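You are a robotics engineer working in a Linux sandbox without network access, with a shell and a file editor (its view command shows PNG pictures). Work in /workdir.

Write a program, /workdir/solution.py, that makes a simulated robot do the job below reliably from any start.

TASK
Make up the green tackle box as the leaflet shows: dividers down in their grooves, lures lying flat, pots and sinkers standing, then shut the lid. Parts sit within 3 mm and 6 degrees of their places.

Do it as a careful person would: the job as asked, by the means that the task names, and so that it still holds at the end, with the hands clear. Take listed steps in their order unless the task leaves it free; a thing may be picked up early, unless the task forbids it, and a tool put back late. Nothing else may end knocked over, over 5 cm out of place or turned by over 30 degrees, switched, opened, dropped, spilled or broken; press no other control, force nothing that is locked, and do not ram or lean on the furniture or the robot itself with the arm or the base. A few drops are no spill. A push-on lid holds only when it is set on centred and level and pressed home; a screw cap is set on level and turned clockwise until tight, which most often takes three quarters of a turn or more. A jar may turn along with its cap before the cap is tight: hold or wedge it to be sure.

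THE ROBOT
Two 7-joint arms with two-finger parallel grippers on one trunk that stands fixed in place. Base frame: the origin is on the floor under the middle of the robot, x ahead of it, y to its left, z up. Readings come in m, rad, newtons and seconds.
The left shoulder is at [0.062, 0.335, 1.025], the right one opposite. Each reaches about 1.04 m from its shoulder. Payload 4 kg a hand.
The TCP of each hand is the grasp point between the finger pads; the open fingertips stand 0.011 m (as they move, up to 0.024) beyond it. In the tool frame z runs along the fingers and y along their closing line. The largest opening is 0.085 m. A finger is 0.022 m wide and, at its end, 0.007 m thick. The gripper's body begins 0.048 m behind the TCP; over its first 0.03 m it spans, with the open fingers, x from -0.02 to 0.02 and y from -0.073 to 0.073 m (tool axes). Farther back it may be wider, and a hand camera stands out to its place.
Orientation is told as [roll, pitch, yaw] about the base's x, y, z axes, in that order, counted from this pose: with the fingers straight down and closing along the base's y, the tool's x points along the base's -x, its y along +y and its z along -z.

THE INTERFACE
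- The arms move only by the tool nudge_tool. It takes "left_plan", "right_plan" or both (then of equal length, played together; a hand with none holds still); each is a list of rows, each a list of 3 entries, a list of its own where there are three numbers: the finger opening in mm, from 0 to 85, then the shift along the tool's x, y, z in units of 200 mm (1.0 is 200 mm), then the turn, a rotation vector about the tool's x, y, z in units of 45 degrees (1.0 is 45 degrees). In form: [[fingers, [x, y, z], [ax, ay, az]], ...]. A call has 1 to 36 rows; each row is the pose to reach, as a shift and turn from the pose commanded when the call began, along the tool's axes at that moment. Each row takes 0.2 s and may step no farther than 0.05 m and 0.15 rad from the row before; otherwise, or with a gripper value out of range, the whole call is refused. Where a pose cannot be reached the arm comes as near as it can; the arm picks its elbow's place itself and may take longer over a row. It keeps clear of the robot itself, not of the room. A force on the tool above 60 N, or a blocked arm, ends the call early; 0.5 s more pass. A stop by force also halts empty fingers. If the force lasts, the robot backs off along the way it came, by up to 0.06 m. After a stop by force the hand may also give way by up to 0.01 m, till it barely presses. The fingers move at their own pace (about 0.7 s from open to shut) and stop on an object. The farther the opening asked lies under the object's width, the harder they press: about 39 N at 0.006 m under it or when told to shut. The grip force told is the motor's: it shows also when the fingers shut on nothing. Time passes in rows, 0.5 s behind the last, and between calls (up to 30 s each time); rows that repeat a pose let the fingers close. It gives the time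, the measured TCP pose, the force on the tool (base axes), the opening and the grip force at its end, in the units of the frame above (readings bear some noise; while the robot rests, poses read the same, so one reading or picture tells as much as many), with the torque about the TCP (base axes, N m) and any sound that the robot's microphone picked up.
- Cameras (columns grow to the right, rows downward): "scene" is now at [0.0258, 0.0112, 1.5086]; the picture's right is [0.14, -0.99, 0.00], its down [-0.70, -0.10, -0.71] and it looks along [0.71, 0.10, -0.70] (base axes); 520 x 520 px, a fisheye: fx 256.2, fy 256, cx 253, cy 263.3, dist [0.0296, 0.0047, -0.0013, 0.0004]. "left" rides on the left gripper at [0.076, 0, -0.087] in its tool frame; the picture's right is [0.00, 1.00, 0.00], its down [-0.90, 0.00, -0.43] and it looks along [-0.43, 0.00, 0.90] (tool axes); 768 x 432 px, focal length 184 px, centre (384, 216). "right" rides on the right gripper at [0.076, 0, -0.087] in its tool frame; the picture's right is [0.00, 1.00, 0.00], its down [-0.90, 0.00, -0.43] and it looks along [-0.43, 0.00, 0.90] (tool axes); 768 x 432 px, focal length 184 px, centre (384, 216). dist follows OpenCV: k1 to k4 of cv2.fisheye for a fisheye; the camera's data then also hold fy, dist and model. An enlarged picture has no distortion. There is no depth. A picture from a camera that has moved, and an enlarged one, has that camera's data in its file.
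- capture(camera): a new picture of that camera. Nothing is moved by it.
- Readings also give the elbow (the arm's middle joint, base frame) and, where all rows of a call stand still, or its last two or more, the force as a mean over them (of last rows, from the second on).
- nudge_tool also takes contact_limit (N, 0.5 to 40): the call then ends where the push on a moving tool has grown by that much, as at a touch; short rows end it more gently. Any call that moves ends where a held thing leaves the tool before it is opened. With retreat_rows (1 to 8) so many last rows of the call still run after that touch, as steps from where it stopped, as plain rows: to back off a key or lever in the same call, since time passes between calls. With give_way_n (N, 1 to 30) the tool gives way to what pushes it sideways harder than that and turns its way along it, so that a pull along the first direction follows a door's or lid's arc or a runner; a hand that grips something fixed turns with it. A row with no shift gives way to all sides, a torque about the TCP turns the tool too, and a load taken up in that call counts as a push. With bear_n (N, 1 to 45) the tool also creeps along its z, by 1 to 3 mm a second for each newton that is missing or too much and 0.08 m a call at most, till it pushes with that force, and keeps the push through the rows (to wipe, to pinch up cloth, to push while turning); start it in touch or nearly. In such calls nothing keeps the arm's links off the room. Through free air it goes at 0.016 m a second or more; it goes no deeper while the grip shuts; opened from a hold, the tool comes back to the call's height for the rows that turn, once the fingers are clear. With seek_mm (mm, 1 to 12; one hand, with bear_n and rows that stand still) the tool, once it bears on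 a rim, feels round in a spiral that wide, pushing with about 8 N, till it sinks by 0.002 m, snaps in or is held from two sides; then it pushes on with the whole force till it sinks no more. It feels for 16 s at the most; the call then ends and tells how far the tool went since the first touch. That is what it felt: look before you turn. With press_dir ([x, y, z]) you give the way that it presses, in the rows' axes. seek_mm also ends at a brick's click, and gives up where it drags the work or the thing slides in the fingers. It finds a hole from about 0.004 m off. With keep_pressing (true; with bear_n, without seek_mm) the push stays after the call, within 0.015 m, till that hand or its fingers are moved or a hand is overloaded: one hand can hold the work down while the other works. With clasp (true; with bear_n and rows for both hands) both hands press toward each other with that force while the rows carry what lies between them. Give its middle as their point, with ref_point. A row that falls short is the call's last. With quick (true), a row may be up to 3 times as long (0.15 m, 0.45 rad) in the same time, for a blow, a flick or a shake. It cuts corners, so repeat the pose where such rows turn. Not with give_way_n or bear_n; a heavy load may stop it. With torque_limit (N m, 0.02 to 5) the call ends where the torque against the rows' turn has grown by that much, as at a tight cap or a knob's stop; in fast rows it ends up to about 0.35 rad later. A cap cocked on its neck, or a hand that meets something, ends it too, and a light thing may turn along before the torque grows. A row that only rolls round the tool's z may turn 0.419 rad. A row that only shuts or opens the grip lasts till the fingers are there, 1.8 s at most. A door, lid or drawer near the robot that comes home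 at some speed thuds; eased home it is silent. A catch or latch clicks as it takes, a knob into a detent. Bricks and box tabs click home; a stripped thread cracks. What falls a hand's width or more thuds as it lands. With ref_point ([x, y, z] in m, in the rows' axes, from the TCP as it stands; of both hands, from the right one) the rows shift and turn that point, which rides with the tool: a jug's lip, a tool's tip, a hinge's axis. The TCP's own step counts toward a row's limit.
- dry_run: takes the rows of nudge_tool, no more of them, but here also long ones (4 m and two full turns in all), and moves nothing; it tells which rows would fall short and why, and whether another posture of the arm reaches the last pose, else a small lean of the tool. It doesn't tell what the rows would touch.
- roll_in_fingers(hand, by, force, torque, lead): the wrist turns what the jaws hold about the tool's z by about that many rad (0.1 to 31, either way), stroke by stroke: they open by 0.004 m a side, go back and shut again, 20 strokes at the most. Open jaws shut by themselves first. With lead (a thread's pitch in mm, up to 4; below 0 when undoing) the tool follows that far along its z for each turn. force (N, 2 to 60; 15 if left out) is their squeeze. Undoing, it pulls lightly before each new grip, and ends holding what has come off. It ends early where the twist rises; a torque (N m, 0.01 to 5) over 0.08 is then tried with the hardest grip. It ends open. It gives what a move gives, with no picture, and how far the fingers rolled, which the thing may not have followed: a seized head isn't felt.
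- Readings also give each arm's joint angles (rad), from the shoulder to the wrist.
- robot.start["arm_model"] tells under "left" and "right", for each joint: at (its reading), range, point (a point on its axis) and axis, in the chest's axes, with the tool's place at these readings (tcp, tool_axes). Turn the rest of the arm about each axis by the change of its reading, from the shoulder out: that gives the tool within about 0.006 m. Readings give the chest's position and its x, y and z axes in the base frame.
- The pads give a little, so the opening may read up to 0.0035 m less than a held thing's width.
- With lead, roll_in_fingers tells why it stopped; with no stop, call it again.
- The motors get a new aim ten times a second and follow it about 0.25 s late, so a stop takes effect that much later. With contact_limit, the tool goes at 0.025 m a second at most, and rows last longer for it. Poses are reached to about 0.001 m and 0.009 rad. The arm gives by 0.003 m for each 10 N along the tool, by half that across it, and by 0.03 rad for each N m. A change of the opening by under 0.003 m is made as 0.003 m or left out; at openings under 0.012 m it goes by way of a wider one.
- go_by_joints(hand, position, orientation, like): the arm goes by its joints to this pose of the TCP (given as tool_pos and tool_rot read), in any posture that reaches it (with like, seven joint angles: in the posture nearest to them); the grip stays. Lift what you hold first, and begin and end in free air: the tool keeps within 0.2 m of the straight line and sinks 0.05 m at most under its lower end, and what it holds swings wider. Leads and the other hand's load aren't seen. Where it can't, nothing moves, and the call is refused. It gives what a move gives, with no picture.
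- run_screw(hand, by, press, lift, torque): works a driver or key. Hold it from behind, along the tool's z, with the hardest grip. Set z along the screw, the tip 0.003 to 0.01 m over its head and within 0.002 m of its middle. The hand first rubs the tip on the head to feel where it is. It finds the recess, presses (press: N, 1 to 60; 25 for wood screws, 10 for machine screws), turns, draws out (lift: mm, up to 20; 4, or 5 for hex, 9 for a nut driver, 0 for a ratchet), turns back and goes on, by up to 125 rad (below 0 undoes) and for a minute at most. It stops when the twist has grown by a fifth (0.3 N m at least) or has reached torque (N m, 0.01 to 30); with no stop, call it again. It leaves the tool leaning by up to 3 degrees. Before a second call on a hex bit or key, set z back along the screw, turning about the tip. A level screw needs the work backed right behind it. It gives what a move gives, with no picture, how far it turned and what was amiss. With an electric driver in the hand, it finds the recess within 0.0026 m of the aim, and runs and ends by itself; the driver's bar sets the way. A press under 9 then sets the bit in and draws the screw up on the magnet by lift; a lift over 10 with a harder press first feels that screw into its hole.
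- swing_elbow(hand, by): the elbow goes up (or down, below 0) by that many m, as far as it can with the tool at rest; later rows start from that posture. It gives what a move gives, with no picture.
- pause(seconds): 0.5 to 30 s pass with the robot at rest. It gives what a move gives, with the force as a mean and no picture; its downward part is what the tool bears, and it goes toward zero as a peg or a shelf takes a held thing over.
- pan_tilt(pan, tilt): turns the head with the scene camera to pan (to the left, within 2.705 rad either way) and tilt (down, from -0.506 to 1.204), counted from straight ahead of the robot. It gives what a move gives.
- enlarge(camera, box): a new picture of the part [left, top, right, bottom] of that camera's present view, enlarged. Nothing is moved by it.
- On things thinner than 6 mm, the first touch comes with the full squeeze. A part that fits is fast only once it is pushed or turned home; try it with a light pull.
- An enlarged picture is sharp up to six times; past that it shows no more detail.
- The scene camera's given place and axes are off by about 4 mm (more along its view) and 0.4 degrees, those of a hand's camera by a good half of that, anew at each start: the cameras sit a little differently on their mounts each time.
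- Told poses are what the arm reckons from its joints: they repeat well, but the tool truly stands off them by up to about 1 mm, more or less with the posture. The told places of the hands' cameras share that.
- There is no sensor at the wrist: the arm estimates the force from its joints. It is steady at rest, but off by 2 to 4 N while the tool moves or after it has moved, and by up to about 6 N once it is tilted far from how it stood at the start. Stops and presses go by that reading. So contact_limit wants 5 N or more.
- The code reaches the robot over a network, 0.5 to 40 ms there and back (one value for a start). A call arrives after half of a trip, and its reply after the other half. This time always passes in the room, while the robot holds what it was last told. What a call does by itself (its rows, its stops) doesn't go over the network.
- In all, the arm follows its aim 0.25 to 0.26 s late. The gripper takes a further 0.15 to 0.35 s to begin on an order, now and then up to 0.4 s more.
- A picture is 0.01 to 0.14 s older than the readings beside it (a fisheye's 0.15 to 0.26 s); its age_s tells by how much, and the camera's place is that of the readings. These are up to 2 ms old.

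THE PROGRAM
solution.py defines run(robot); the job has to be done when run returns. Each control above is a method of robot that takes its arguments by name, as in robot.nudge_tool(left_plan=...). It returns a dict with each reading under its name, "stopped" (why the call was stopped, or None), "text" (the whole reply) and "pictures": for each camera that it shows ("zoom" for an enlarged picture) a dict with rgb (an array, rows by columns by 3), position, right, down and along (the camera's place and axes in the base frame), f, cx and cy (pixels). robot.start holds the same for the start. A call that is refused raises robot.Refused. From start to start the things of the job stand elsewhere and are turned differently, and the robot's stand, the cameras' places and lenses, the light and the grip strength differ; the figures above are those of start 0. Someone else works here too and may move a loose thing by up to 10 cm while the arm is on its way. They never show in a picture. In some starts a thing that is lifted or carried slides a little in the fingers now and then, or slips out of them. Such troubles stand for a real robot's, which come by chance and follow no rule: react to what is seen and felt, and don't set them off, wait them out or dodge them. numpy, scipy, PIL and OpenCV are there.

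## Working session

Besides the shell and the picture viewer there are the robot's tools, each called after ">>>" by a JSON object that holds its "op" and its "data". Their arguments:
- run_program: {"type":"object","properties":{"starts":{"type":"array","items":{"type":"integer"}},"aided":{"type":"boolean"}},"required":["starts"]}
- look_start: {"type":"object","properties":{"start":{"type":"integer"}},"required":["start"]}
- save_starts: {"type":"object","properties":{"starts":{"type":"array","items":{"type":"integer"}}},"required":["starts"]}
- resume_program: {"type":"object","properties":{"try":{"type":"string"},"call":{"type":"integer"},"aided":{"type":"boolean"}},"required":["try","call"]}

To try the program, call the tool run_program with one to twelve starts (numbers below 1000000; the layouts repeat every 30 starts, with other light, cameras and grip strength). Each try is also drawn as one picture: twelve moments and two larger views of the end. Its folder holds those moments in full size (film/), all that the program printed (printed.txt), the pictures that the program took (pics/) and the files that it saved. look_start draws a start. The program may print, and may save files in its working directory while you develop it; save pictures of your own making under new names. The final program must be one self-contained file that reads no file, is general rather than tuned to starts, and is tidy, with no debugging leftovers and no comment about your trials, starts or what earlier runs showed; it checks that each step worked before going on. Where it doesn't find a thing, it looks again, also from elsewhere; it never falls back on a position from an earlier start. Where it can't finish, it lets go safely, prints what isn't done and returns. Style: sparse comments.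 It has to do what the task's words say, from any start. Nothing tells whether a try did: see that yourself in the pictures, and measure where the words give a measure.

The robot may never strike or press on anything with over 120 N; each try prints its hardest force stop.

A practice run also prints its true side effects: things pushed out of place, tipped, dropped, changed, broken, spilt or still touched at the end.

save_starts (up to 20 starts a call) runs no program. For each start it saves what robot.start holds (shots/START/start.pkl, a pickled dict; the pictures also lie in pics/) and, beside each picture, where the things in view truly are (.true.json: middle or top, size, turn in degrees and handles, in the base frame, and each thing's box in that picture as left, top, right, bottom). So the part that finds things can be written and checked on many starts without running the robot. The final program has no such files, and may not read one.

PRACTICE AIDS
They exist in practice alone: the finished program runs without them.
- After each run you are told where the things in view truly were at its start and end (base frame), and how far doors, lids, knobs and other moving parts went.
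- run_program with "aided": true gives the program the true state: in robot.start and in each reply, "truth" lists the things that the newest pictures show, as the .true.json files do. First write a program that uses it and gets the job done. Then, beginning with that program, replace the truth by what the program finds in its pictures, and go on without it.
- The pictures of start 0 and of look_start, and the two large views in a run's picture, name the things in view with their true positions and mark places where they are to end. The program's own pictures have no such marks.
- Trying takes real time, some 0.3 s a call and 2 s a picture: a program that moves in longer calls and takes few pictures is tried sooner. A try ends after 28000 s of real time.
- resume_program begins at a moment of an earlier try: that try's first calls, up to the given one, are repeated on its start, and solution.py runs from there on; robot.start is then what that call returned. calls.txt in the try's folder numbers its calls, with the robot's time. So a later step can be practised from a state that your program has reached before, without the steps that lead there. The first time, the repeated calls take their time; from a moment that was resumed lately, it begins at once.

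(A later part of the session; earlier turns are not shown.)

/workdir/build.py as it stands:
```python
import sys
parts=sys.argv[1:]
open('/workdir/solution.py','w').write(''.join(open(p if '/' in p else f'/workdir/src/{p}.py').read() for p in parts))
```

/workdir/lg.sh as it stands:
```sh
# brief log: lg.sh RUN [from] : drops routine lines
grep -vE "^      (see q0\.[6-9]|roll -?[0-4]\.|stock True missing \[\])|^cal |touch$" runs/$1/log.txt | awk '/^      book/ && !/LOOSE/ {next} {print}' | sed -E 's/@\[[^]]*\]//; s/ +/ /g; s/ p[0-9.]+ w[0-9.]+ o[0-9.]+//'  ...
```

>>> {"op": "run_program", "data": {"starts": [8,16,5], "aided": true}}

```text
start 8: the program ran to its end; ended at 324 s after 182 calls; force stops 0; side effects: none; picture: runs/037_start8/film.png
truly, at the start (base frame, m): green tackle box middle [0.48, 0.077, 0.757], turned 5.0 degrees; box divider middle [0.425, 0.478, 0.761], turned -97.0 degrees; box divider middle [0.421, 0.444, 0.761], turned -97.0 degrees; box divider middle [0.417, 0.41, 0.761], turned -97.0 degrees; box divider middle [0.413, 0.377, 0.761], turned -97.0 degrees; box divider middle [0.408, 0.343, 0.761], turned -97.0 degrees; box divider middle [0.404, 0.309, 0.761], turned -97.0 degrees; green minnow lure middle [0.55, 0.243, 0.748], turned 43.0 degrees; white popper lure middle [0.632, 0.293, 0.748], turned 107.0 degrees; orange crank lure middle [0.607, 0.407, 0.748], turned -71.0 degrees; yellow shot pot middle [0.464, -0.343, 0.753], turned 29.0 degrees; blue swivel pot middle [0.466, -0.094, 0.753], turned 102.0 degrees; red bead pot middle [0.698, -0.028, 0.753], turned -116.0 degrees; bell sinker middle [0.451, -0.288, 0.753], turned -51.0 degrees; bell sinker middle [0.352, -0.15, 0.753], turned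 -22.0 degrees; bell sinker middle [0.518, -0.243, 0.753], turned 117.0 degrees
truly, at the end (base frame, m): green tackle box middle [0.48, 0.077, 0.757], turned 5.0 degrees; box divider middle [0.425, 0.478, 0.761], turned -97.0 degrees; box divider middle [0.421, 0.444, 0.761], turned -97.0 degrees; box divider middle [0.417, 0.41, 0.761], turned -97.0 degrees; box divider middle [0.413, 0.377, 0.761], turned -97.0 degrees; box divider middle [0.408, 0.343, 0.761], turned -97.0 degrees; box divider middle [0.404, 0.309, 0.761], turned -97.0 degrees; green minnow lure middle [0.467, 0.323, 0.748], turned 61.0 degrees; white popper lure middle [0.589, -0.08, 0.748], turned 119.0 degrees; orange crank lure middle [0.635, 0.304, 0.748], turned -163.0 degrees; yellow shot pot middle [0.464, -0.343, 0.753], turned 29.0 degrees; blue swivel pot middle [0.466, -0.094, 0.753], turned 102.0 degrees; red bead pot middle [0.698, -0.028, 0.753], turned -116.0 degrees; bell sinker middle [0.451, -0.288, 0.753], turned -51.0 degrees; bell sinker middle [0.352, -0.15, 0.753], turned -22.0 degrees; bell sinker middle [0.518, -0.243, 0.753], turned 117.0 degrees

start 16: the program ran to its end; ended at 260 s after 158 calls; force stops 0; side effects: none; picture: runs/037_start16/film.png
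truly, at the start (base frame, m): green tackle box middle [0.567, -0.003, 0.757], turned 146.0 degrees; box divider middle [0.379, 0.274, 0.761], turned -95.0 degrees; box divider middle [0.375, 0.24, 0.761], turned -95.0 degrees; box divider middle [0.372, 0.207, 0.761], turned -95.0 degrees; box divider middle [0.369, 0.173, 0.761], turned -95.0 degrees; box divider middle [0.366, 0.139, 0.761], turned -95.0 degrees; box divider middle [0.363, 0.105, 0.761], turned -95.0 degrees; green minnow lure middle [0.496, 0.267, 0.748], turned -143.0 degrees; white popper lure middle [0.639, 0.409, 0.748], turned -63.0 degrees; orange crank lure middle [0.497, 0.43, 0.748], turned 80.0 degrees; yellow shot pot middle [0.385, -0.127, 0.753], turned 76.0 degrees; blue swivel pot middle [0.366, -0.061, 0.753], turned 109.0 degrees; red bead pot middle [0.517, -0.169, 0.753], turned 167.0 degrees; bell sinker middle [0.394, -0.227, 0.753], turned -46.0 degrees; bell sinker middle [0.54, -0.401, 0.753], turned 157.0 degrees; bell sinker middle [0.658, -0.322, 0.753], turned -119.0 degrees
truly, at the end (base frame, m): green tackle box middle [0.567, -0.003, 0.757], turned 146.0 degrees; box divider middle [0.379, 0.274, 0.761], turned -95.0 degrees; box divider middle [0.375, 0.24, 0.761], turned -95.0 degrees; box divider middle [0.372, 0.207, 0.761], turned -95.0 degrees; box divider middle [0.369, 0.173, 0.761], turned -95.0 degrees; box divider middle [0.366, 0.139, 0.761], turned -95.0 degrees; box divider middle [0.363, 0.105, 0.761], turned -95.0 degrees; green minnow lure middle [0.471, 0.201, 0.747], turned -143.0 degrees; white popper lure middle [0.555, 0.163, 0.748], turned 5.0 degrees; orange crank lure middle [0.47, 0.306, 0.748], turned 114.0 degrees; yellow shot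 pot middle [0.385, -0.127, 0.753], turned 76.0 degrees; blue swivel pot middle [0.366, -0.061, 0.753], turned 109.0 degrees; red bead pot middle [0.517, -0.169, 0.753], turned 167.0 degrees; bell sinker middle [0.394, -0.227, 0.753], turned -46.0 degrees; bell sinker middle [0.54, -0.401, 0.753], turned 157.0 degrees; bell sinker middle [0.658, -0.322, 0.753], turned -119.0 degrees

start 5: the program ran to its end; ended at 356 s after 220 calls; force stops 0; side effects: none; picture: runs/037_start5/film.png
truly, at the start (base frame, m): green tackle box middle [0.507, 0.006, 0.757], turned -7.0 degrees; box divider middle [0.38, 0.426, 0.761], turned -71.0 degrees; box divider middle [0.391, 0.394, 0.761], turned -71.0 degrees; box divider middle [0.402, 0.361, 0.761], turned -71.0 degrees; box divider middle [0.413, 0.329, 0.761], turned -71.0 degrees; box divider middle [0.424, 0.297, 0.761], turned -71.0 degrees; box divider middle [0.435, 0.265, 0.761], turned -71.0 degrees; green minnow lure middle [0.6, 0.218, 0.748], turned 173.0 degrees; white popper lure middle [0.633, 0.329, 0.748], turned -37.0 degrees; orange crank lure middle [0.544, 0.261, 0.748], turned 2.0 degrees; yellow shot pot middle [0.352, -0.223, 0.753], turned 70.0 degrees; blue swivel pot middle [0.447, -0.24, 0.753], turned -115.0 degrees; red bead pot middle [0.458, -0.158, 0.753], turned -8.0 degrees; bell sinker middle [0.465, -0.113, 0.753], turned 170.0 degrees; bell sinker middle [0.435, -0.322, 0.753], turned -124.0 degrees; bell sinker middle [0.359, -0.15, 0.753], turned 1.0 degrees
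truly, at the end (base frame, m): green tackle box middle [0.507, 0.006, 0.757], turned -7.0 degrees; box divider middle [0.38, 0.426, 0.761], turned -71.0 degrees; box divider middle [0.391, 0.394, 0.761], turned -71.0 degrees; box divider middle [0.402, 0.361, 0.761], turned -71.0 degrees; box divider middle [0.413, 0.329, 0.761], turned -71.0 degrees; green minnow lure middle [0.675, 0.211, 0.748], turned 112.0 degrees; white popper lure middle [0.583, -0.19, 0.748], turned 103.0 degrees; orange crank lure middle [0.544, 0.261, 0.748], turned 2.0 degrees; yellow shot pot middle [0.352, -0.223, 0.753], turned 70.0 degrees; blue swivel pot middle [0.447, -0.24, 0.753], turned -115.0 degrees; red bead pot middle [0.458, -0.158, 0.753], turned -8.0 degrees; bell sinker middle [0.465, -0.113, 0.753], turned 170.0 degrees; bell sinker middle [0.435, -0.322, 0.753], turned -124.0 degrees; bell sinker middle [0.359, -0.15, 0.753], turned 1.0 degrees; leaflet middle [0.829, 0.3, 0.873], turned -90.0 degrees; tackle box lid middle [0.519, 0.106, 0.825], turned to 125.0 degrees (shut 0.0, open 125.0)
truly, parts that move: tackle box lid turns from 0 (shut) to 125 (open) degrees: 125 at the start, 125 to 125 on the way, 125 at the end
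```

```bash
cd /workdir; for s in 8 16 5; do echo "== $s"; sh lg.sh 037_start$s | tail -45 | cut -c1-150; done
```

```text
== 8
DROPPED white popper [25]
[39 53s] survey
 stock True missing ['green minnow'] lid 125 whi0.89 ora0.80 red0.85 yel0.49 blu0.82 sin0.87 sin0.82 sin0.57
[46 57s] confirm white popper
 locate white popper [ 91. -171. 8.] t0 q0.70 err [-1. -1. 0.] t25 2.1s
 like0.30 like0.32 like0.22 like0.21 like0.71 like0.58 like0.54 like0.75[57 81s] confirm yellow shot pot
 locate yellow shot pot [ -54. -422. 13.] t0 q0.80 err [-1. 1. 0.] t0 4.7s
[66 102s] confirm sinker
 locate sinker [-149. -221. 11.] t0 q0.68 err [ 1. -0. -2.] t0 1.5s
[77 134s] search [ 0.568 -0.074 0.75 ]
 locate green minnow -
[86 158s] inspect
 locate green minnow [ 82. 159. 8.] t0 q0.62 err [-0. 0. -0.] t3 1.6s
 locate green minnow [ 82. 159. 8.] t0 q0.73 err [-0. -0. -0.] t3 1.3s
RESULT white popper [25] 205.4
[107 205s] take green minnow left lean40
 [119 223s] the left forearm leant on something, up to 12 N
 [120 224s] the left forearm leant on something, up to 13 N
 [121 225s] the left forearm leant on something, up to 13 N
 [122 226s] the left forearm leant on something, up to 24 N
DROPPED green minnow [76]
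[125 228s] survey
[132 231s] confirm green minnow
 locate green minnow [ 5. 244. 9.] t10 q0.66 err [-1. -2. 1.] t76 1.7s
 like0.18 like0.11 like0.13 like0.17 like0.18 like0.14 like0.17 like0.13RESULT green minnow [76] 262.2
[145 262s] take orange crank left p-0.3 w24 o41 lean0
DROPPED orange crank [3]
[162 287s] survey
[169 290s] confirm orange crank
 locate orange crank [173. 213. 9.] t0 q0.69 err [0. 0. 0.] t3 1.3s
 like0.79 like0.73 like0.57 like0.81 like0.69 like0.68 like0.51 like0.70RESULT orange crank [3] 323.6
Traceback (most recent call last):
 File "solution.py", line 2491, in run
 main(robot); report(robot,JOBS[-1])
 ~~~~^^^^^^^
 File "solution.py", line 2515, in main
 m=job.planner.relay(lure)
 File "solution.py", line 1458, in relay
 return self.move(thing, self.rests(thing), packing_holds(thing.kind) + all_holds(thing.kind))
 ~~~~~~~~~~^^^^^^^
 File "solution.py", line 1509, in rests
 ways = [pose()] + [kind.flip] * thing.flipped
 ~~~~~~~~~~~~^~~~~~~~~~~~~~~
TypeError: can't multiply sequence by non-int of type 'numpy.bool'

== 16
[11 14s] survey
[20 17s] take white popper left p-0.3 w22 o39 lean0
DROPPED white popper [172]
[42 55s] survey
[49 58s] confirm white popper
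 locate white popper [ 71. -215. 8.] t0 q0.69 err [-1. 0. 0.] t172 2.2s
 like0.18 like0.13 like0.15 like0.18 like0.16 like0.15 like0.19 like0.19[59 85s] turn_over white popper
[59 85s] flatten white popper
[66 102s] turn_over white popper
[66 102s] take white popper left lean60
[81 124s] put left lean54
[90 145s] confirm white popper tilt114
 locate white popper [ 105. -140. 8.] t0 q0.71 err [-0. 0. 0.] t25 2.1s
 like0.67 like0.36 like0.55 like0.83 like0.57 like0.36 like0.46 like0.75RESULT white popper [25] 175.4
[102 175s] take green minnow left p-0.4 w20 o37 lean0
trouble the green minnow isn't where it was
[109 185s] survey
RESULT green minnow [25] 192.3
[118 192s] take orange crank left lean12
DROPPED orange crank [3]
[138 224s] survey
[145 226s] confirm orange crank
 locate orange crank [ 254. -211. 8.] t0 q0.65 err [ 1. -0. 0.] t3 1.2s
 like0.75 like0.93 like0.55 like0.58 like0.60 like0.79 like0.47 like0.50RESULT orange crank [3] 259.8
Traceback (most recent call last):
 File "solution.py", line 2491, in run
 main(robot); report(robot,JOBS[-1])
 ~~~~^^^^^^^
 File "solution.py", line 2515, in main
 m=job.planner.relay(lure)
 File "solution.py", line 1458, in relay
 return self.move(thing, self.rests(thing), packing_holds(thing.kind) + all_holds(thing.kind))
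 ~~~~~~~~~~^^^^^^^
 File "solution.py", line 1509, in rests
 ways = [pose()] + [kind.flip] * thing.flipped
 ~~~~~~~~~~~~^~~~~~~~~~~~~~~
TypeError: can't multiply sequence by non-int of type 'numpy.bool'

== 5
[137 236s] take green minnow left lean0
DROPPED green minnow [163]
[161 263s] survey
[168 266s] confirm green minnow
 locate green minnow [143. 219. 8.] t0 q0.62 err [ 1. -2. -0.] t163 1.3s
 like0.20 like0.23 like0.22 like0.22 like0.22 like0.19 like0.29 like0.20[179 292s] turn_over green minnow
[179 292s] flatten green minnow
 see q0.51 [ 1.4 -2.3] t163
 roll 21.8
[202 315s] confirm green minnow
 locate green minnow [140. 219. 8.] t0 q0.58 err [ 0. -1. -0.] t171 1.4s
 like0.21 like0.22 like0.16 like0.32 like0.16 like0.15 like0.17 like0.30[212 334s] turn_over green minnow
[212 334s] flatten green minnow
[219 356s] turn_over green minnow
[219 356s] fetch green minnow
Traceback (most recent call last):
 File "solution.py", line 2491, in run
 main(robot); report(robot,JOBS[-1])
 ~~~~^^^^^^^
 File "solution.py", line 2527, in main
 upset=False; job.step()
 ~~~~~~~~^^
 File "solution.py", line 2481, in step
 return _step(self)
 File "solution.py", line 2191, in step
 self.turn_over(flipped[0])
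 ~~~~~~~~~~~~~~^^^^^^^^^^^^
 File "solution.py", line 2438, in g
 r=f(self,*a,**k)
 File "solution.py", line 2304, in turn_over
 self.fetch(lure)
 ~~~~~~~~~~^^^^^^
 File "solution.py", line 2438, in g
 r=f(self,*a,**k)
 File "solution.py", line 2310, in fetch
 if move := planner.relay(thing):
 ~~~~~~~~~~~~~^^^^^^^
 File "solution.py", line 1458, in relay
 return self.move(thing, self.rests(thing), packing_holds(thing.kind) + all_holds(thing.kind))
 ~~~~~~~~~~^^^^^^^
 File "solution.py", line 1509, in rests
 ways = [pose()] + [kind.flip] * thing.flipped
 ~~~~~~~~~~~~^~~~~~~~~~~~~~~
TypeError: can't multiply sequence by non-int of type 'numpy.bool'
```

```bash
cd /workdir; wc -l src/*; cat b.sh; cat src/f_job.py
```

```text
   151 src/a_base.py
    89 src/b_arm.py
   138 src/bb_things.py
   149 src/c_see.py
   232 src/cc_find.py
   206 src/cd_stray.py
   136 src/d_rig.py
   530 src/e_plan.py
   740 src/f_job.py
  2371 total
python /workdir/build.py a_base b_arm bb_things c_see cc_find cd_stray d_rig e_plan f_job "$@"


# ---------------------------------------------------------------- looking about

class Stuck(Exception):
    """The job can't be taken any further."""


class Scout:
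    """Moves the hand that is at work about the table, and keeps the world up to date."""

    def __init__(self, robot):
        self.rig, self.world = Rig(robot), World()
        self.planner = Planner(self.rig, self.world)
        self.hand, self.held, self.exit = "left", None, None
        self.doubts, self.hints, self.faces, self.tries = [], [], {}, Counter()
        self.box_in_doubt, self.box_measured = False, False

    def tool(self):
        return self.rig.tool(self.hand)

    def load(self):
        return [placed(self.held.T, self.held.kind.body)] if self.held else []

    def travel(self, hand, goal, opening=None):
        if hand != self.hand:
            self.park()
            self.hand = hand
        if opening not in (None, self.rig.asked[hand]):
            if not self.planner.may_grip(hand, opening):
                self.park()
            self.rig.grip(hand, opening)
        if np.abs(goal - self.rig.joints(hand)).max() > 0.01:
            try:
                for q in [goal] if self.world.box is None else self.planner.route(hand, goal, self.load()):
                    self.rig.swing(hand, q)
            except Blocked:
                self.planner.shunned[hand].append(goal)
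                raise

    def park(self):
        self.travel(self.hand, np.append(PARKED[:6], np.clip(self.rig.joints(self.hand)[6], -1.6, 1.6)))

    def calibrate(self, hand):
        """Finds the mount of a hand's camera, against other backgrounds if the fingers don't stand out."""
        found = []
        for roll in (np.clip(self.rig.joints(hand)[6], -1.6, 1.6), 0, 1.6, -1.6):
            self.travel(hand, np.append(PARKED[:6], roll))
            found.append(self.rig.calibrate(hand))
            if found[-1][0] > 0.8:
                break
        quality, self.rig.mounts[hand] = max(found, key=lambda f: f[0])
        if quality < 0.55:
            raise Stuck(f"the {hand} camera doesn't show the fingers")

    def scan(self, camera):
        """A map of the table by the head's camera, or by that of a hand held high over it."""
        tiles = [(np.array([x, y, TABLE]), half) for x, half in ((0.38, 64), (0.72, 56)) for y in (0.36, 0, -0.36)]
        if camera == "scene":
            return Scan([self.rig.overlook(place, half) for place, half in tiles])
        above = pose((0.42, 0.17 if camera == "left" else -0.17, 1.17), DOWN)
        self.travel(camera, self.rig.chains[camera].solve(above[None], 0.0)[0][0])
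        scan = Scan([self.rig.look(camera, place + corners((-200, 200), (-210, 210), 0)) for place, _ in tiles])
        scan.cover(scan.views[0].blockers[:10], 3)
        return scan

    def survey(self):
        self.park()
        for camera in ("scene",) + HANDS:
            if self.take_stock(self.scan(camera)) and self.world.rack is not None:
                return
        if self.world.box is None:
            raise Trouble("the box is not in sight")

    def take_stock(self, scan):
        world = self.world
        if world.front is None:
            world.front, world.wall = scan.table_edges()
        scan.free &= (scan.points[..., 0] > world.front) & (scan.points[..., 1] < world.wall - 0.01)
        world.cards = world.cards or scan.cards()
        scan.free &= scan.points[..., 0] < world.back()
        for card in world.cards:
            scan.cover(placed(card, CARD_BODY), 3)
        box, lid = scan.box(world.box)
        if box is None:
            return False
        if world.box is None:
            world.box, world.lid = box, lid
        if np.any(np.array(apart(box, world.box)) > [0.011, 2.5 * DEG]) or abs(lid - world.lid) > 15 * DEG:
            world.move_box(box)
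            world.lid, self.box_in_doubt, self.box_measured = lid, bool(world.packed), False
        scan.cover(placed(box, BOX_OUTSIDE), 3)
        scan.cover(placed(lid_pose(box, lid), LID_OPAQUE), 2)
        rack = scan.rack()
        if rack is not None and (world.rack is None or np.linalg.norm((rack - world.rack)[:3, 3]) > 0.03):
            world.move_rack(None)
            world.rack = rack
            world.loose += [Thing(DIVIDER, rack @ slot) for slot in RACK_SLOTS if world.missing()[DIVIDER] == len(RACK_SLOTS)]
        if world.rack is not None:
            scan.cover(placed(world.rack, block((-98, 98), (-28, 28), (0, 36))), 3)
        world.loose = [thing for thing in world.loose if thing.sure or world.racked(thing)]
        for thing in world.loose:
            scan.cover(placed(thing.T, thing.kind.body), 9)
        for kind in KINDS:
            world.loose += scan.things(kind, world.missing()[kind], self.doubts)
        return True

    def see(self, thing, reach, spin):
        """Measures a loose thing with the hand's camera; forgets it if it isn't there."""
        world, view = self.world, self.rig.look(self.hand, thing.around(reach + 6 * MM))
        T, thing.quality = refit(thing, [view], reach, spin, [world.screens(thing)])
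        if thing.quality < (0.3 if thing.kind.form == "lure" or not thing.upright else 0.4):
            world.loose.remove(thing)
            self.doubts.append(thing)
            self.suspect(thing.place)
            raise Trouble(f"the {thing.kind.name} isn't where it was")
        for other in world.loose if not thing.sure and not world.racked(thing) else ():
            if not other.sure and not world.racked(other) and other is not thing and apart(other.T, T)[0] < 0.1:
                other.T = shifted(other.T, (T - thing.T)[:3, 3])
        thing.T, thing.sure = T, True
        return view

    def see_roll(self, lure, reach, spin):
        """How far a lure is rolled off its flat. Where its eye doesn't show, that is far."""
        view = self.see(lure, reach, spin)
        roll = find_roll(lure, view)
        roll = -28 * DEG if roll is None else np.clip(roll, -28 * DEG, 28 * DEG)
        lure.rolled = not -8 * DEG < roll < 9 * DEG
        return roll

    def see_box(self, reach, views=None):
        world = self.world
        views = views or [self.rig.look(self.hand, apply(world.box, corners((-130, 130), (-68, 68), RIM)))]
        T, quality = fit(world.box, [(view, BOX_SHAPE) for view in views],
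                         shifts(reach, X, Y) + shifts(2 * MM, Z) + turns(6 * reach, Z),
                         [placed(self.tool(), blocks) for blocks in self.load()])
        if quality < 0.35 or abs(T[2, 3] - TABLE) > 5 * MM:
            raise Trouble("the box isn't where it was")
        moved, self.box_measured = self.box_measured and apart(T, world.box)[0] > 6 * MM, True
        world.move_box(T)
        if moved:
            self.box_in_doubt = bool(world.packed)
            raise Trouble("the box has moved")

    def see_rack(self):
        world = self.world
        view = self.rig.look(self.hand, apply(world.rack, corners((-120, 120), (-45, 45), 16)))
        dividers = [(apply(inverse(world.rack) @ thing.T, cloud), cue)
                    for thing in filter(world.racked, world.loose) for cloud, cue in DIVIDER.shape[:1]]
        T, quality = fit(world.rack, [(view, RACK_SHAPE + dividers)], shifts(18 * MM, X, Y) + turns(5 * DEG, Z))
        world.move_rack(T if quality > 0.3 else None)
        if world.rack is None:
            raise Trouble("the rack isn't where it was")

    def see_lid(self, angles):
        world = self.world
        view = self.rig.look(self.hand, np.vstack([apply(lid_pose(world.box, angle), corners((-130, 130), (-135, 0), 0))
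                                                   for angle in angles]))
        angle, quality = find_lid(world.box, [view], angles)
        if quality > 0.25:
            world.lid = angle

    def suspect(self, place):
        """Notes a place where something may have come to lie."""
        self.hints.append(np.append(place[:2], TABLE + 0.01))
        self.box_in_doubt |= self.world.off_box(place) < 0.08

    def look_round(self, place, region, distance=0.1):
        """Pictures of a region from four sides."""
        hand, postures = self.planner.lookout(place, distance)
        views = []
        for q in postures[::-1] if hand and self.rig.joints(hand)[6] > 0 else postures:
            self.travel(hand, q, 85)
            views.append(self.rig.look(hand, region))
        return views

    def puzzling(self, thing):
        """Whether it takes a close look to tell which way up a thing is."""
        return not thing.upright or thing.kind in self.faces or thing.kind is DIVIDER and not self.world.racked(thing)

    def pick_out(self, views, place):
        """Adds what is missing, as far as the pictures show it; what isn't in a seat gets a closer look."""
        world = self.world

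        def credible(thing):
            return sum(other.kind is thing.kind and np.linalg.norm(other.place - thing.place) < 4 * MM for other in self.doubts) < 3

        while found := [thing for kind in world.missing()
                        for thing in list(filter(credible, locate(kind, views, place, 0.17, world)))[:1]]:
            thing = max(found, key=lambda thing: thing.quality)
            if thing.quality < 0.7 or self.puzzling(thing):
                thing = self.examine(thing, views)
            if thing:
                world.loose.append(thing)

    def examine(self, thing, views):
        """The thing as it lies by close pictures from all round, or None if it isn't there."""
        close = self.look_round(thing.place, thing.around(0.02), 0.07)
        if not close:
            return thing
        views = (views[-4:] if self.world.veiled(thing.place) else []) + [self.rig.look(self.hand, thing.around(0.13))]
        for again in locate(thing.kind, close + views, thing.place, 0.024, self.world):
            if again.kind is DIVIDER:
                again.T = righted(again, close, [self.world.screens()])
            if again.kind in self.faces:
                patterns = [speckles(again, view, self.world.screens()) for view in close]
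                again.flipped = max(itertools.starmap(likeness, itertools.product(self.faces[again.kind], patterns))) < 0.36
            return again
        self.doubts += [thing] * 3

    def confirm(self, thing):
        """Takes a close look at a thing that the survey didn't show well."""
        self.world.loose.remove(thing)
        thing = self.examine(thing, [])
        if thing is None:
            return self.survey()
        thing.sure = True
        self.world.loose.append(thing)

    def search(self, place):
        views = self.look_round(place, place + corners((-120, 120), (-120, 120), 0))
        if views:
            self.pick_out(views, place)
        for thing in self.world.strays():
            self.book(thing)

    def inspect(self):
        """Checks every part in the box, and finds what has strayed into it."""
        world = self.world
        middle = apply(world.box, 0.02 * Z)
        views = self.look_round(middle, apply(world.box, corners((-150, 150), (-90, 90), (0, RIM))))
        if not views:
            raise Stuck("the box is out of reach")
        self.see_box(14 * MM, views)
        world.loose = [thing for thing in world.loose if thing not in world.strays()]
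        for slot in list(world.packed):
            part = world.unpack(slot)
            screens = [world.screens(part)]
            T, part.quality = refit(part, views, 5 * MM, 6 * DEG, screens, 4 * MM * (part.kind is DIVIDER))
            if part.quality > (0.4 if part.kind.form == "lure" else 0.58):
                part.T = part.T if part.kind.form == "lure" and np.all(np.array(apart(T, part.T)) < [3 * MM, 4 * DEG]) else T
            elif share_in_view(part, views, screens) > 0.3:
                world.loose.remove(part)
                self.hints.append(part.place)
        self.pick_out(views, middle)
        for thing in world.strays():
            self.book(thing)
        self.box_in_doubt = False

    def book(self, thing):
        """Counts a thing as packed if it sits in a seat; after many tries a near miss has to do."""
        slot, seat = self.world.seating(thing)
        off, askew = apart(seat, thing.T)
        slack = np.interp(self.tries["pack", slot], [2, 5, 9], [2.2, 3, 6]) + (thing.kind is DIVIDER)
        if off < slack * MM and askew < 2 * slack * DEG and not (thing.rolled or thing.flipped):
            self.world.pack(thing, slot)


# ---------------------------------------------------------------- handling things

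class Handler(Scout):
    """Takes things and puts them down, rolls lures flat, draws the box and shuts it."""

    def __init__(self, robot):
        super().__init__(robot)
        self.hold, self.grasp, self.drawn = None, None, np.zeros(3)

    def enter(self, stance):
        self.travel(stance.hand, stance.q, None if self.held else stance.opening)
        self.exit = self.tool()[:3, 3], unit(stance.lift)

    def leave(self):
        if self.exit:
            (place, way), self.exit = self.exit, None
            left = (place - self.tool()[:3, 3]) @ way
            for length, stride in ((min(left, 0.025), 0.008), (left - 0.025, 0.02)):
                if length > MM:
                    self.rig.nudge(self.hand, length * way, stride)

    def pinch(self, T, stance):
        """Goes in from close by and shuts the fingers on what is at T."""
        rig, hand, hold = self.rig, self.hand, stance.hold
        rig.settle(hand, shifted(T @ hold.tool, 0.3 * stance.lift), 0.6 * MM)
        rig.approach(hand, T @ hold.tool, 0.008)
        rig.settle(hand, T @ hold.tool, 0.5 * MM)
        asked = max(0, hold.width - hold.squeeze)
        if not asked + 0.5 + hold.squeeze / 8 < rig.grip(hand, asked) < hold.width + 4:
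            rig.grip(hand, stance.opening)
            raise Trouble("the fingers didn't get the hold they were after")

    def take(self, thing, stance):
        """Lifts a thing, unless the close look calls for another plan."""
        thing.T = stance.T
        self.enter(stance)
        if self.world.racked(thing):
            self.see_rack()
        views = [self.see(thing, (8 if thing.sure or self.world.racked(thing) else 22) * MM, 15 * DEG)]
        if not self.planner.fits(thing, stance):
            return self.count("look", thing.kind, 12)
        self.rig.approach(self.hand, shifted(thing.T @ stance.hold.tool, 0.35 * stance.lift))
        views.append(self.see(thing, 3 * MM, 3 * DEG))
        if thing.kind.form == "lure" and thing.kind not in self.faces:
            self.faces[thing.kind] = [speckles(thing, view, self.world.screens(thing)) for view in views]
        thing.sure = False
< truncated lines 317-408 >
...s, if need be; tells whether it was."""
        rig, height = self.rig, lure.kind.height
        stance = self.planner.touch(lure.T, fingertips((10, 0, height / MM), (180, 150, 210)), 0, lure)
        if stance is None:
            lure.rolled = False
            return False
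        hand = stance.hand

        def tips(above):
            return shifted(lure.T @ stance.hold.tool, above * Z)

        self.enter(stance)
        self.see(lure, 14 * MM, 15 * DEG)
        for stroke in range(7):
            rig.approach(hand, tips(14 * MM))
            roll = self.see_roll(lure, 5 * MM, 4 * DEG)
            if not lure.rolled or stroke == 6:
                break
            rig.settle(hand, tips(8 * MM), 0.6 * MM)
            rig.slide(hand, tips(-5 * MM), 0.003, touch=5)
            rig.nudge(hand, -0.8 * MM * Z)
            gone = 0
            for _ in range(3):
                way = np.clip(gone + (roll + DEG) * height, -9 * MM, 9 * MM) - gone
                rig.nudge(hand, way * lure.T[:3, 1], 2 * MM)
                lure.T, gone = shifted(lure.T, way / 2 * lure.T[:3, 1]), gone + way
                roll = self.see_roll(lure, 5 * MM, 4 * DEG)
                if abs(roll + DEG) < 1.2 * DEG or abs(gone) > 8.9 * MM:
                    break
            rig.nudge(hand, 4 * MM * Z, MM)
        lure.rolled = False
        self.leave()
        return stroke > 0

    def coax(self, thing, stance, way):
        """Draws a thing along under the shut fingertips, then finds it again."""
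        rig, hand, before = self.rig, stance.hand, thing.place
        self.enter(stance)
        if self.world.off_box(before) < 0:
            self.see_box(14 * MM)
        self.see(thing, 5 * MM, 8 * DEG)
        tips = shifted(stance.T @ stance.hold.tool, thing.place - before)
        self.world.loose.remove(thing)
        self.suspect(thing.place + way / 2)
        rig.settle(hand, shifted(tips, 0.025 * Z), 0.6 * MM)
        if rig.slide(hand, shifted(tips, -8 * MM * Z), 4 * MM, touch=5):
            rig.nudge(hand, way, 3 * MM, touch=12)
        rig.nudge(hand, 5 * MM * Z, 2 * MM)
        self.leave()

    def draw_box(self, by):
        stance = self.planner.touch(self.world.box, wall_holds(), 8)
        if stance is None:
            raise Stuck("the box is out of reach")
        self.enter(stance)
        self.see_box(14 * MM)
        self.rig.approach(self.hand, shifted(self.world.box @ stance.hold.tool, 0.35 * stance.lift))
        self.see_box(2 * MM)
        self.pinch(self.world.box, stance)
        try:
            self.rig.approach(self.hand, shifted(self.tool(), by), 4 * MM)
        finally:
            self.rig.grip(self.hand, stance.opening)
        self.world.move_box(shifted(self.world.box, by))
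        self.drawn, self.box_measured = self.drawn + by, False
        self.leave()
        self.survey()

    def lower_lid(self, hand, q, style):
        rig, world = self.rig, self.world
        self.travel(hand, q, LID_OPENING)
        self.see_box(14 * MM)
        self.see_lid([world.lid])
        path = lid_path(world.box, world.lid, *style)
        self.exit = self.tool()[:3, 3], Z
        rig.approach(hand, shifted(path[0], 0.03 * Z))
        rig.approach(hand, path[0], 0.008)
        rig.follow(hand, path[1:])
        rig.nudge(hand, -0.012 * world.box[:3, 1], 2 * MM)
        self.exit = self.tool()[:3, 3] + 0.08 * Z, Z
        self.leave()
        self.see_lid([3 * DEG, world.lid])

    def latch(self):
        """Presses the lid's edge down until it stays there; tells whether it does."""
        stance = self.planner.touch(self.world.box, fingertips((0, -55, 54), range(0, 360, 90)), 0)
        if stance is None:
            raise Stuck("the lid's catch is out of reach")
        self.enter(stance)

        def press(force):
            T = self.world.box @ stance.hold.tool
            self.rig.approach(self.hand, shifted(T, -6 * MM * Z))
            if not self.rig.slide(self.hand, shifted(T, -0.04 * Z), 4 * MM, touch=force):
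                raise Trouble("the lid isn't where it was")
            return 54 + (self.tool() - T)[2, 3] / MM

        for force in (14, 22, 31, 40):
            press(force)
            if "click" in self.rig.now["text"] or press(5) < 38.5:
                break
        shut = press(5) < 39
        self.leave()
        return shut


# ---------------------------------------------------------------- the job

LEEWAY = 0.046


class Job(Handler):
    """Chooses each next step from what is known of the table."""

    def __init__(self, robot):
        super().__init__(robot)
        self.order = list(range(len(LEAFLET)))
        self.places, self.prepared, self.checked, self.shut = [], False, False, False

    def run(self):
        for hand in HANDS:
            self.calibrate(hand)
        upset = True
        while not self.shut:
            try:
                if upset:
                    self.regroup()
                upset = False
                self.step()
            except Trouble as trouble:
                print(f"Looking again: {trouble}")
                self.count("get on", None, 40)
                upset = True

    def regroup(self):
        if self.held:
            self.rig.grip(self.hand, self.rig.asked[self.hand])
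            if not self.holding():
                self.held = None
                self.suspect(self.tool()[:3, 3])
                self.hold.price += 2 * (self.tries["slip", self.hold] > 0)
                self.tries["slip", self.hold] += 1
        self.checked = False
        self.leave()
        self.survey()

    def step(self):
        world = self.world
        rolled = [thing for thing in world.loose if thing.rolled]
        flipped = [thing for thing in world.loose if thing.flipped and thing.upright and thing not in world.strays()]
        vague = [thing for thing in world.loose if not (thing.sure or world.racked(thing))
                 and (thing.quality < 0.6 or self.puzzling(thing))]
        if not world.missing() and not vague:
            self.hints, self.places = [], []
        if self.held:
            self.set_down()
        elif world.lid < 20 * DEG:
            self.finish()
        elif self.box_in_doubt:
            self.inspect()
        elif vague:
            self.count("make things out", None, 40)
            self.confirm(vague[0])
        elif flipped:
            self.turn_over(flipped[0])
        elif rolled:
            self.count("flatten", rolled[0].kind, 10)
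            self.flatten(rolled[0])
            self.book(rolled[0])
        elif world.strays() and not self.hints:
            self.clear(max(world.strays(), key=lambda thing: thing.place[2]))
        elif world.missing():
            self.hunt()
        elif not self.prepared:
            self.prepare()
        elif world.due():
            self.pack()
        elif np.linalg.norm(self.drawn) > LEEWAY:
            self.draw_box(-self.drawn)
        elif not self.checked:
            self.check()
        else:
            self.count("shut the lid", None, 5)
            way = self.planner.lid_way()
            self.lower_lid(*way) if way else self.make_room(Planner.lid_way, -X)

    def prepare(self):
        """While the box is empty, draws it a little, if that frees what lies under its lid or brings it into reach."""
        world = self.world
        covered = [thing for thing in world.loose if world.off_box(thing.place) < 0.17 and not self.planner.gets(thing)]
        self.prepared = True
        toward = unit((world.box[:3, 3] - covered[0].place) * [1, 1, 0]) if covered else -X
        if covered or not self.planner.reaches_all():
            with contextlib.suppress(Stuck):
                self.make_room(lambda planner: all(map(planner.gets, covered)) and planner.reaches_all(), toward, LEEWAY)

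    def open_slots(self):
        """The slots that may be filled now."""
        stage = next((stage for stage in STAGES if set(stage) - set(self.world.packed)), ())
        return [slot for slot in self.order if slot in stage and slot not in self.world.packed]

    def fill(self, move, slot):
        self.count("pack", slot, 10)
        self.checked = False
        self.carry(move)

    def pack(self):
        world, planner, slots = self.world, self.planner, self.open_slots()
        reached = list(filter(planner.reaches, slots))
        if not reached:
            return self.make_room(lambda planner: planner.reaches(slots[0]), -X)
        for slot in reached:
            things = [thing for thing in world.loose if thing.kind is LEAFLET[slot][0]]
            if move := cheapest(planner.pack(thing, slot) for thing in things):
                return self.fill(move, slot)
            if self.tries["relay", slot] < 6 and (move := next(filter(None, map(planner.relay, things)), None)):
                self.tries["relay", slot] += 1
                return self.carry(move)
            self.order.append(self.order.pop(self.order.index(slot)))
        self.fetch(things[0])

    def make_room(self, helps, toward, most=0.15):
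        """Draws the box to a place where the next step can be done."""
        self.count("make room", None, 6)
        for T in self.planner.box_places(toward, most):
            if helps(self.planner.supposing(box=T)):
                return self.draw_box((T - self.world.box)[:3, 3])
        raise Stuck("the next step is out of reach")

    def clear(self, stray):
        """Moves a stray to its seat or out of the box; what keeps the fingers from it comes out first."""
        world, planner = self.world, self.planner
        slot, seat = world.seating(stray)
        off, askew = apart(seat, stray.T)
        near = stray.fit and stray.kind is not DIVIDER and off < 0.024 and askew < 40 * DEG and not hidden(
            apply(seat, stray.kind.middle), stray.place[None], world.parts(stray))[0]
        self.checked = False
        if near and stray.kind.form == "lure" and stray.rolled is None:
            self.flatten(stray)
            return self.book(stray)
        stance = near and self.tries["pack", slot] < 6 and planner.shove(stray, seat)
        if stance:
            self.count("pack", slot, 10)
            return self.shove(stray, stance)
        move = (near or slot in self.open_slots()) and planner.pack(stray, slot)
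        if move:
            return self.fill(move, slot)
        self.count("clear the box", None, 40)
        self.box_in_doubt = True
        move = next(filter(None, map(planner.relay, [stray] + [thing for thing in world.strays() if thing is not stray])), None)
        if move:
            return self.carry(move)
        by = (seat - stray.T)[:3, 3] * [1, 1, 0] if near else world.to_open(stray)
        stroke = np.linalg.norm(by) > 2 * MM and self.tries["coax", stray.kind] % 6 < 5 and planner.stroke(stray, by)
        self.tries["coax", stray.kind] += 1
        if stroke:
            return self.coax(stray, *stroke)
        row = np.sign(apply(inverse(world.box), stray.place)[1])
        for slot in sorted(world.packed, key=lambda slot: np.linalg.norm(world.part(slot).place - stray.place) + (LEAFLET[slot][1] != row)):
            part = world.unpack(slot)
            move = planner.relay(part) if np.linalg.norm(part.place - stray.place) < 0.08 else None
            if move:
                return self.carry(move)
            self.book(part)
        if not self.tries["coax", stray.kind] % 6 == 0:
            raise Stuck(f"the {stray.kind.name} can't be got out of the box")

    def turn_over(self, lure):
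        """A lure on its edge is rolled flat and looked at again; one on its wrong side is turned over."""
        self.tries["turn over", lure.kind] += 1
        if self.tries["turn over", lure.kind] > 12:
            lure.flipped = False
        elif lure.rolled is None:
            lure.sure = not self.flatten(lure)
        elif move := self.planner.overturn(lure):
            self.carry(move)
        else:
            self.fetch(lure)

    def fetch(self, thing):
        """Gets a thing that can't be taken as it should be into the open: by hand, or by drawing the box away."""
        planner = self.planner
        self.count("get at a part", thing.kind, 16)
        if move := planner.relay(thing):
            return self.carry(move)
        for way in planner.ways_out(thing) if not self.world.racked(thing) and self.tries["get at a part", thing.kind] % 4 else ():
            if stance := thing.upright and thing.kind is not DIVIDER and planner.shove(thing, shifted(thing.T, way)):
                return self.shove(thing, stance, way)
            if stroke := planner.stroke(thing, way):
                return self.coax(thing, *stroke)
        self.make_room(lambda planner: planner.relay(thing), unit(self.world.box[:3, 3] - thing.place))

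    def hunt(self):
        """Looks for what is missing: where it was lost, in and behind the box, in the rack, then all over."""
        world = self.world
        if self.hints:
            self.places.insert(0, self.hints.pop())
        if not self.places:
            self.count("find everything", None, 3)
            self.box_in_doubt, self.doubts = True, []
            self.places = [*([world.rack[:3, 3]] if world.rack is not None and world.missing()[DIVIDER] else []),
                           *apply(world.box, corners((-70, 70), 170, 10)),
                           *grid(np.arange(world.front + 0.09, 0.8, 0.19), np.arange(world.wall - 0.1, -0.65, -0.2), [TABLE + 0.01])]
        else:
            self.search(self.places.pop(0))

    def check(self):
        """The last look into the box, with a close one at each lure."""
        self.count("check", None, 12)
        self.inspect()
        self.checked = not self.world.due()
        for slot in [slot for slot in self.world.packed if LEAFLET[slot][0].form == "lure"] * self.checked:
            lure = self.world.unpack(slot)
            if self.flatten(lure) and self.tries["check", None] < 5:
                self.checked = False
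            self.see_box(3 * MM)
            self.book(lure)

    def finish(self):
        for thing in self.world.strays():
            self.book(thing)
        if self.world.due():
            raise Stuck("the lid has fallen shut")
        self.count("latch the lid", None, 3)
        self.shut = self.latch()

    def withdraw(self):
        """Lets go of whatever is held, low over the table, and takes the hands away."""
        for action in (self.leave, lambda: self.held and self.set_down(), self.leave, self.park):
            try:
                action()
            except (Trouble, Stuck) as trouble:
                print(f"While withdrawing: {trouble}")


def run(robot):
    job = Job(robot)
    try:
        job.run()
    except (Stuck, Trouble) as reason:
        left = [LEAFLET[slot][0].name for slot in job.world.due()] + ["shutting the lid"]
        print(f"Stopped: {reason}. Not done: {', '.join(left)}.")
    job.withdraw()
    if job.shut:
        print("The tackle box is made up and shut.")
```

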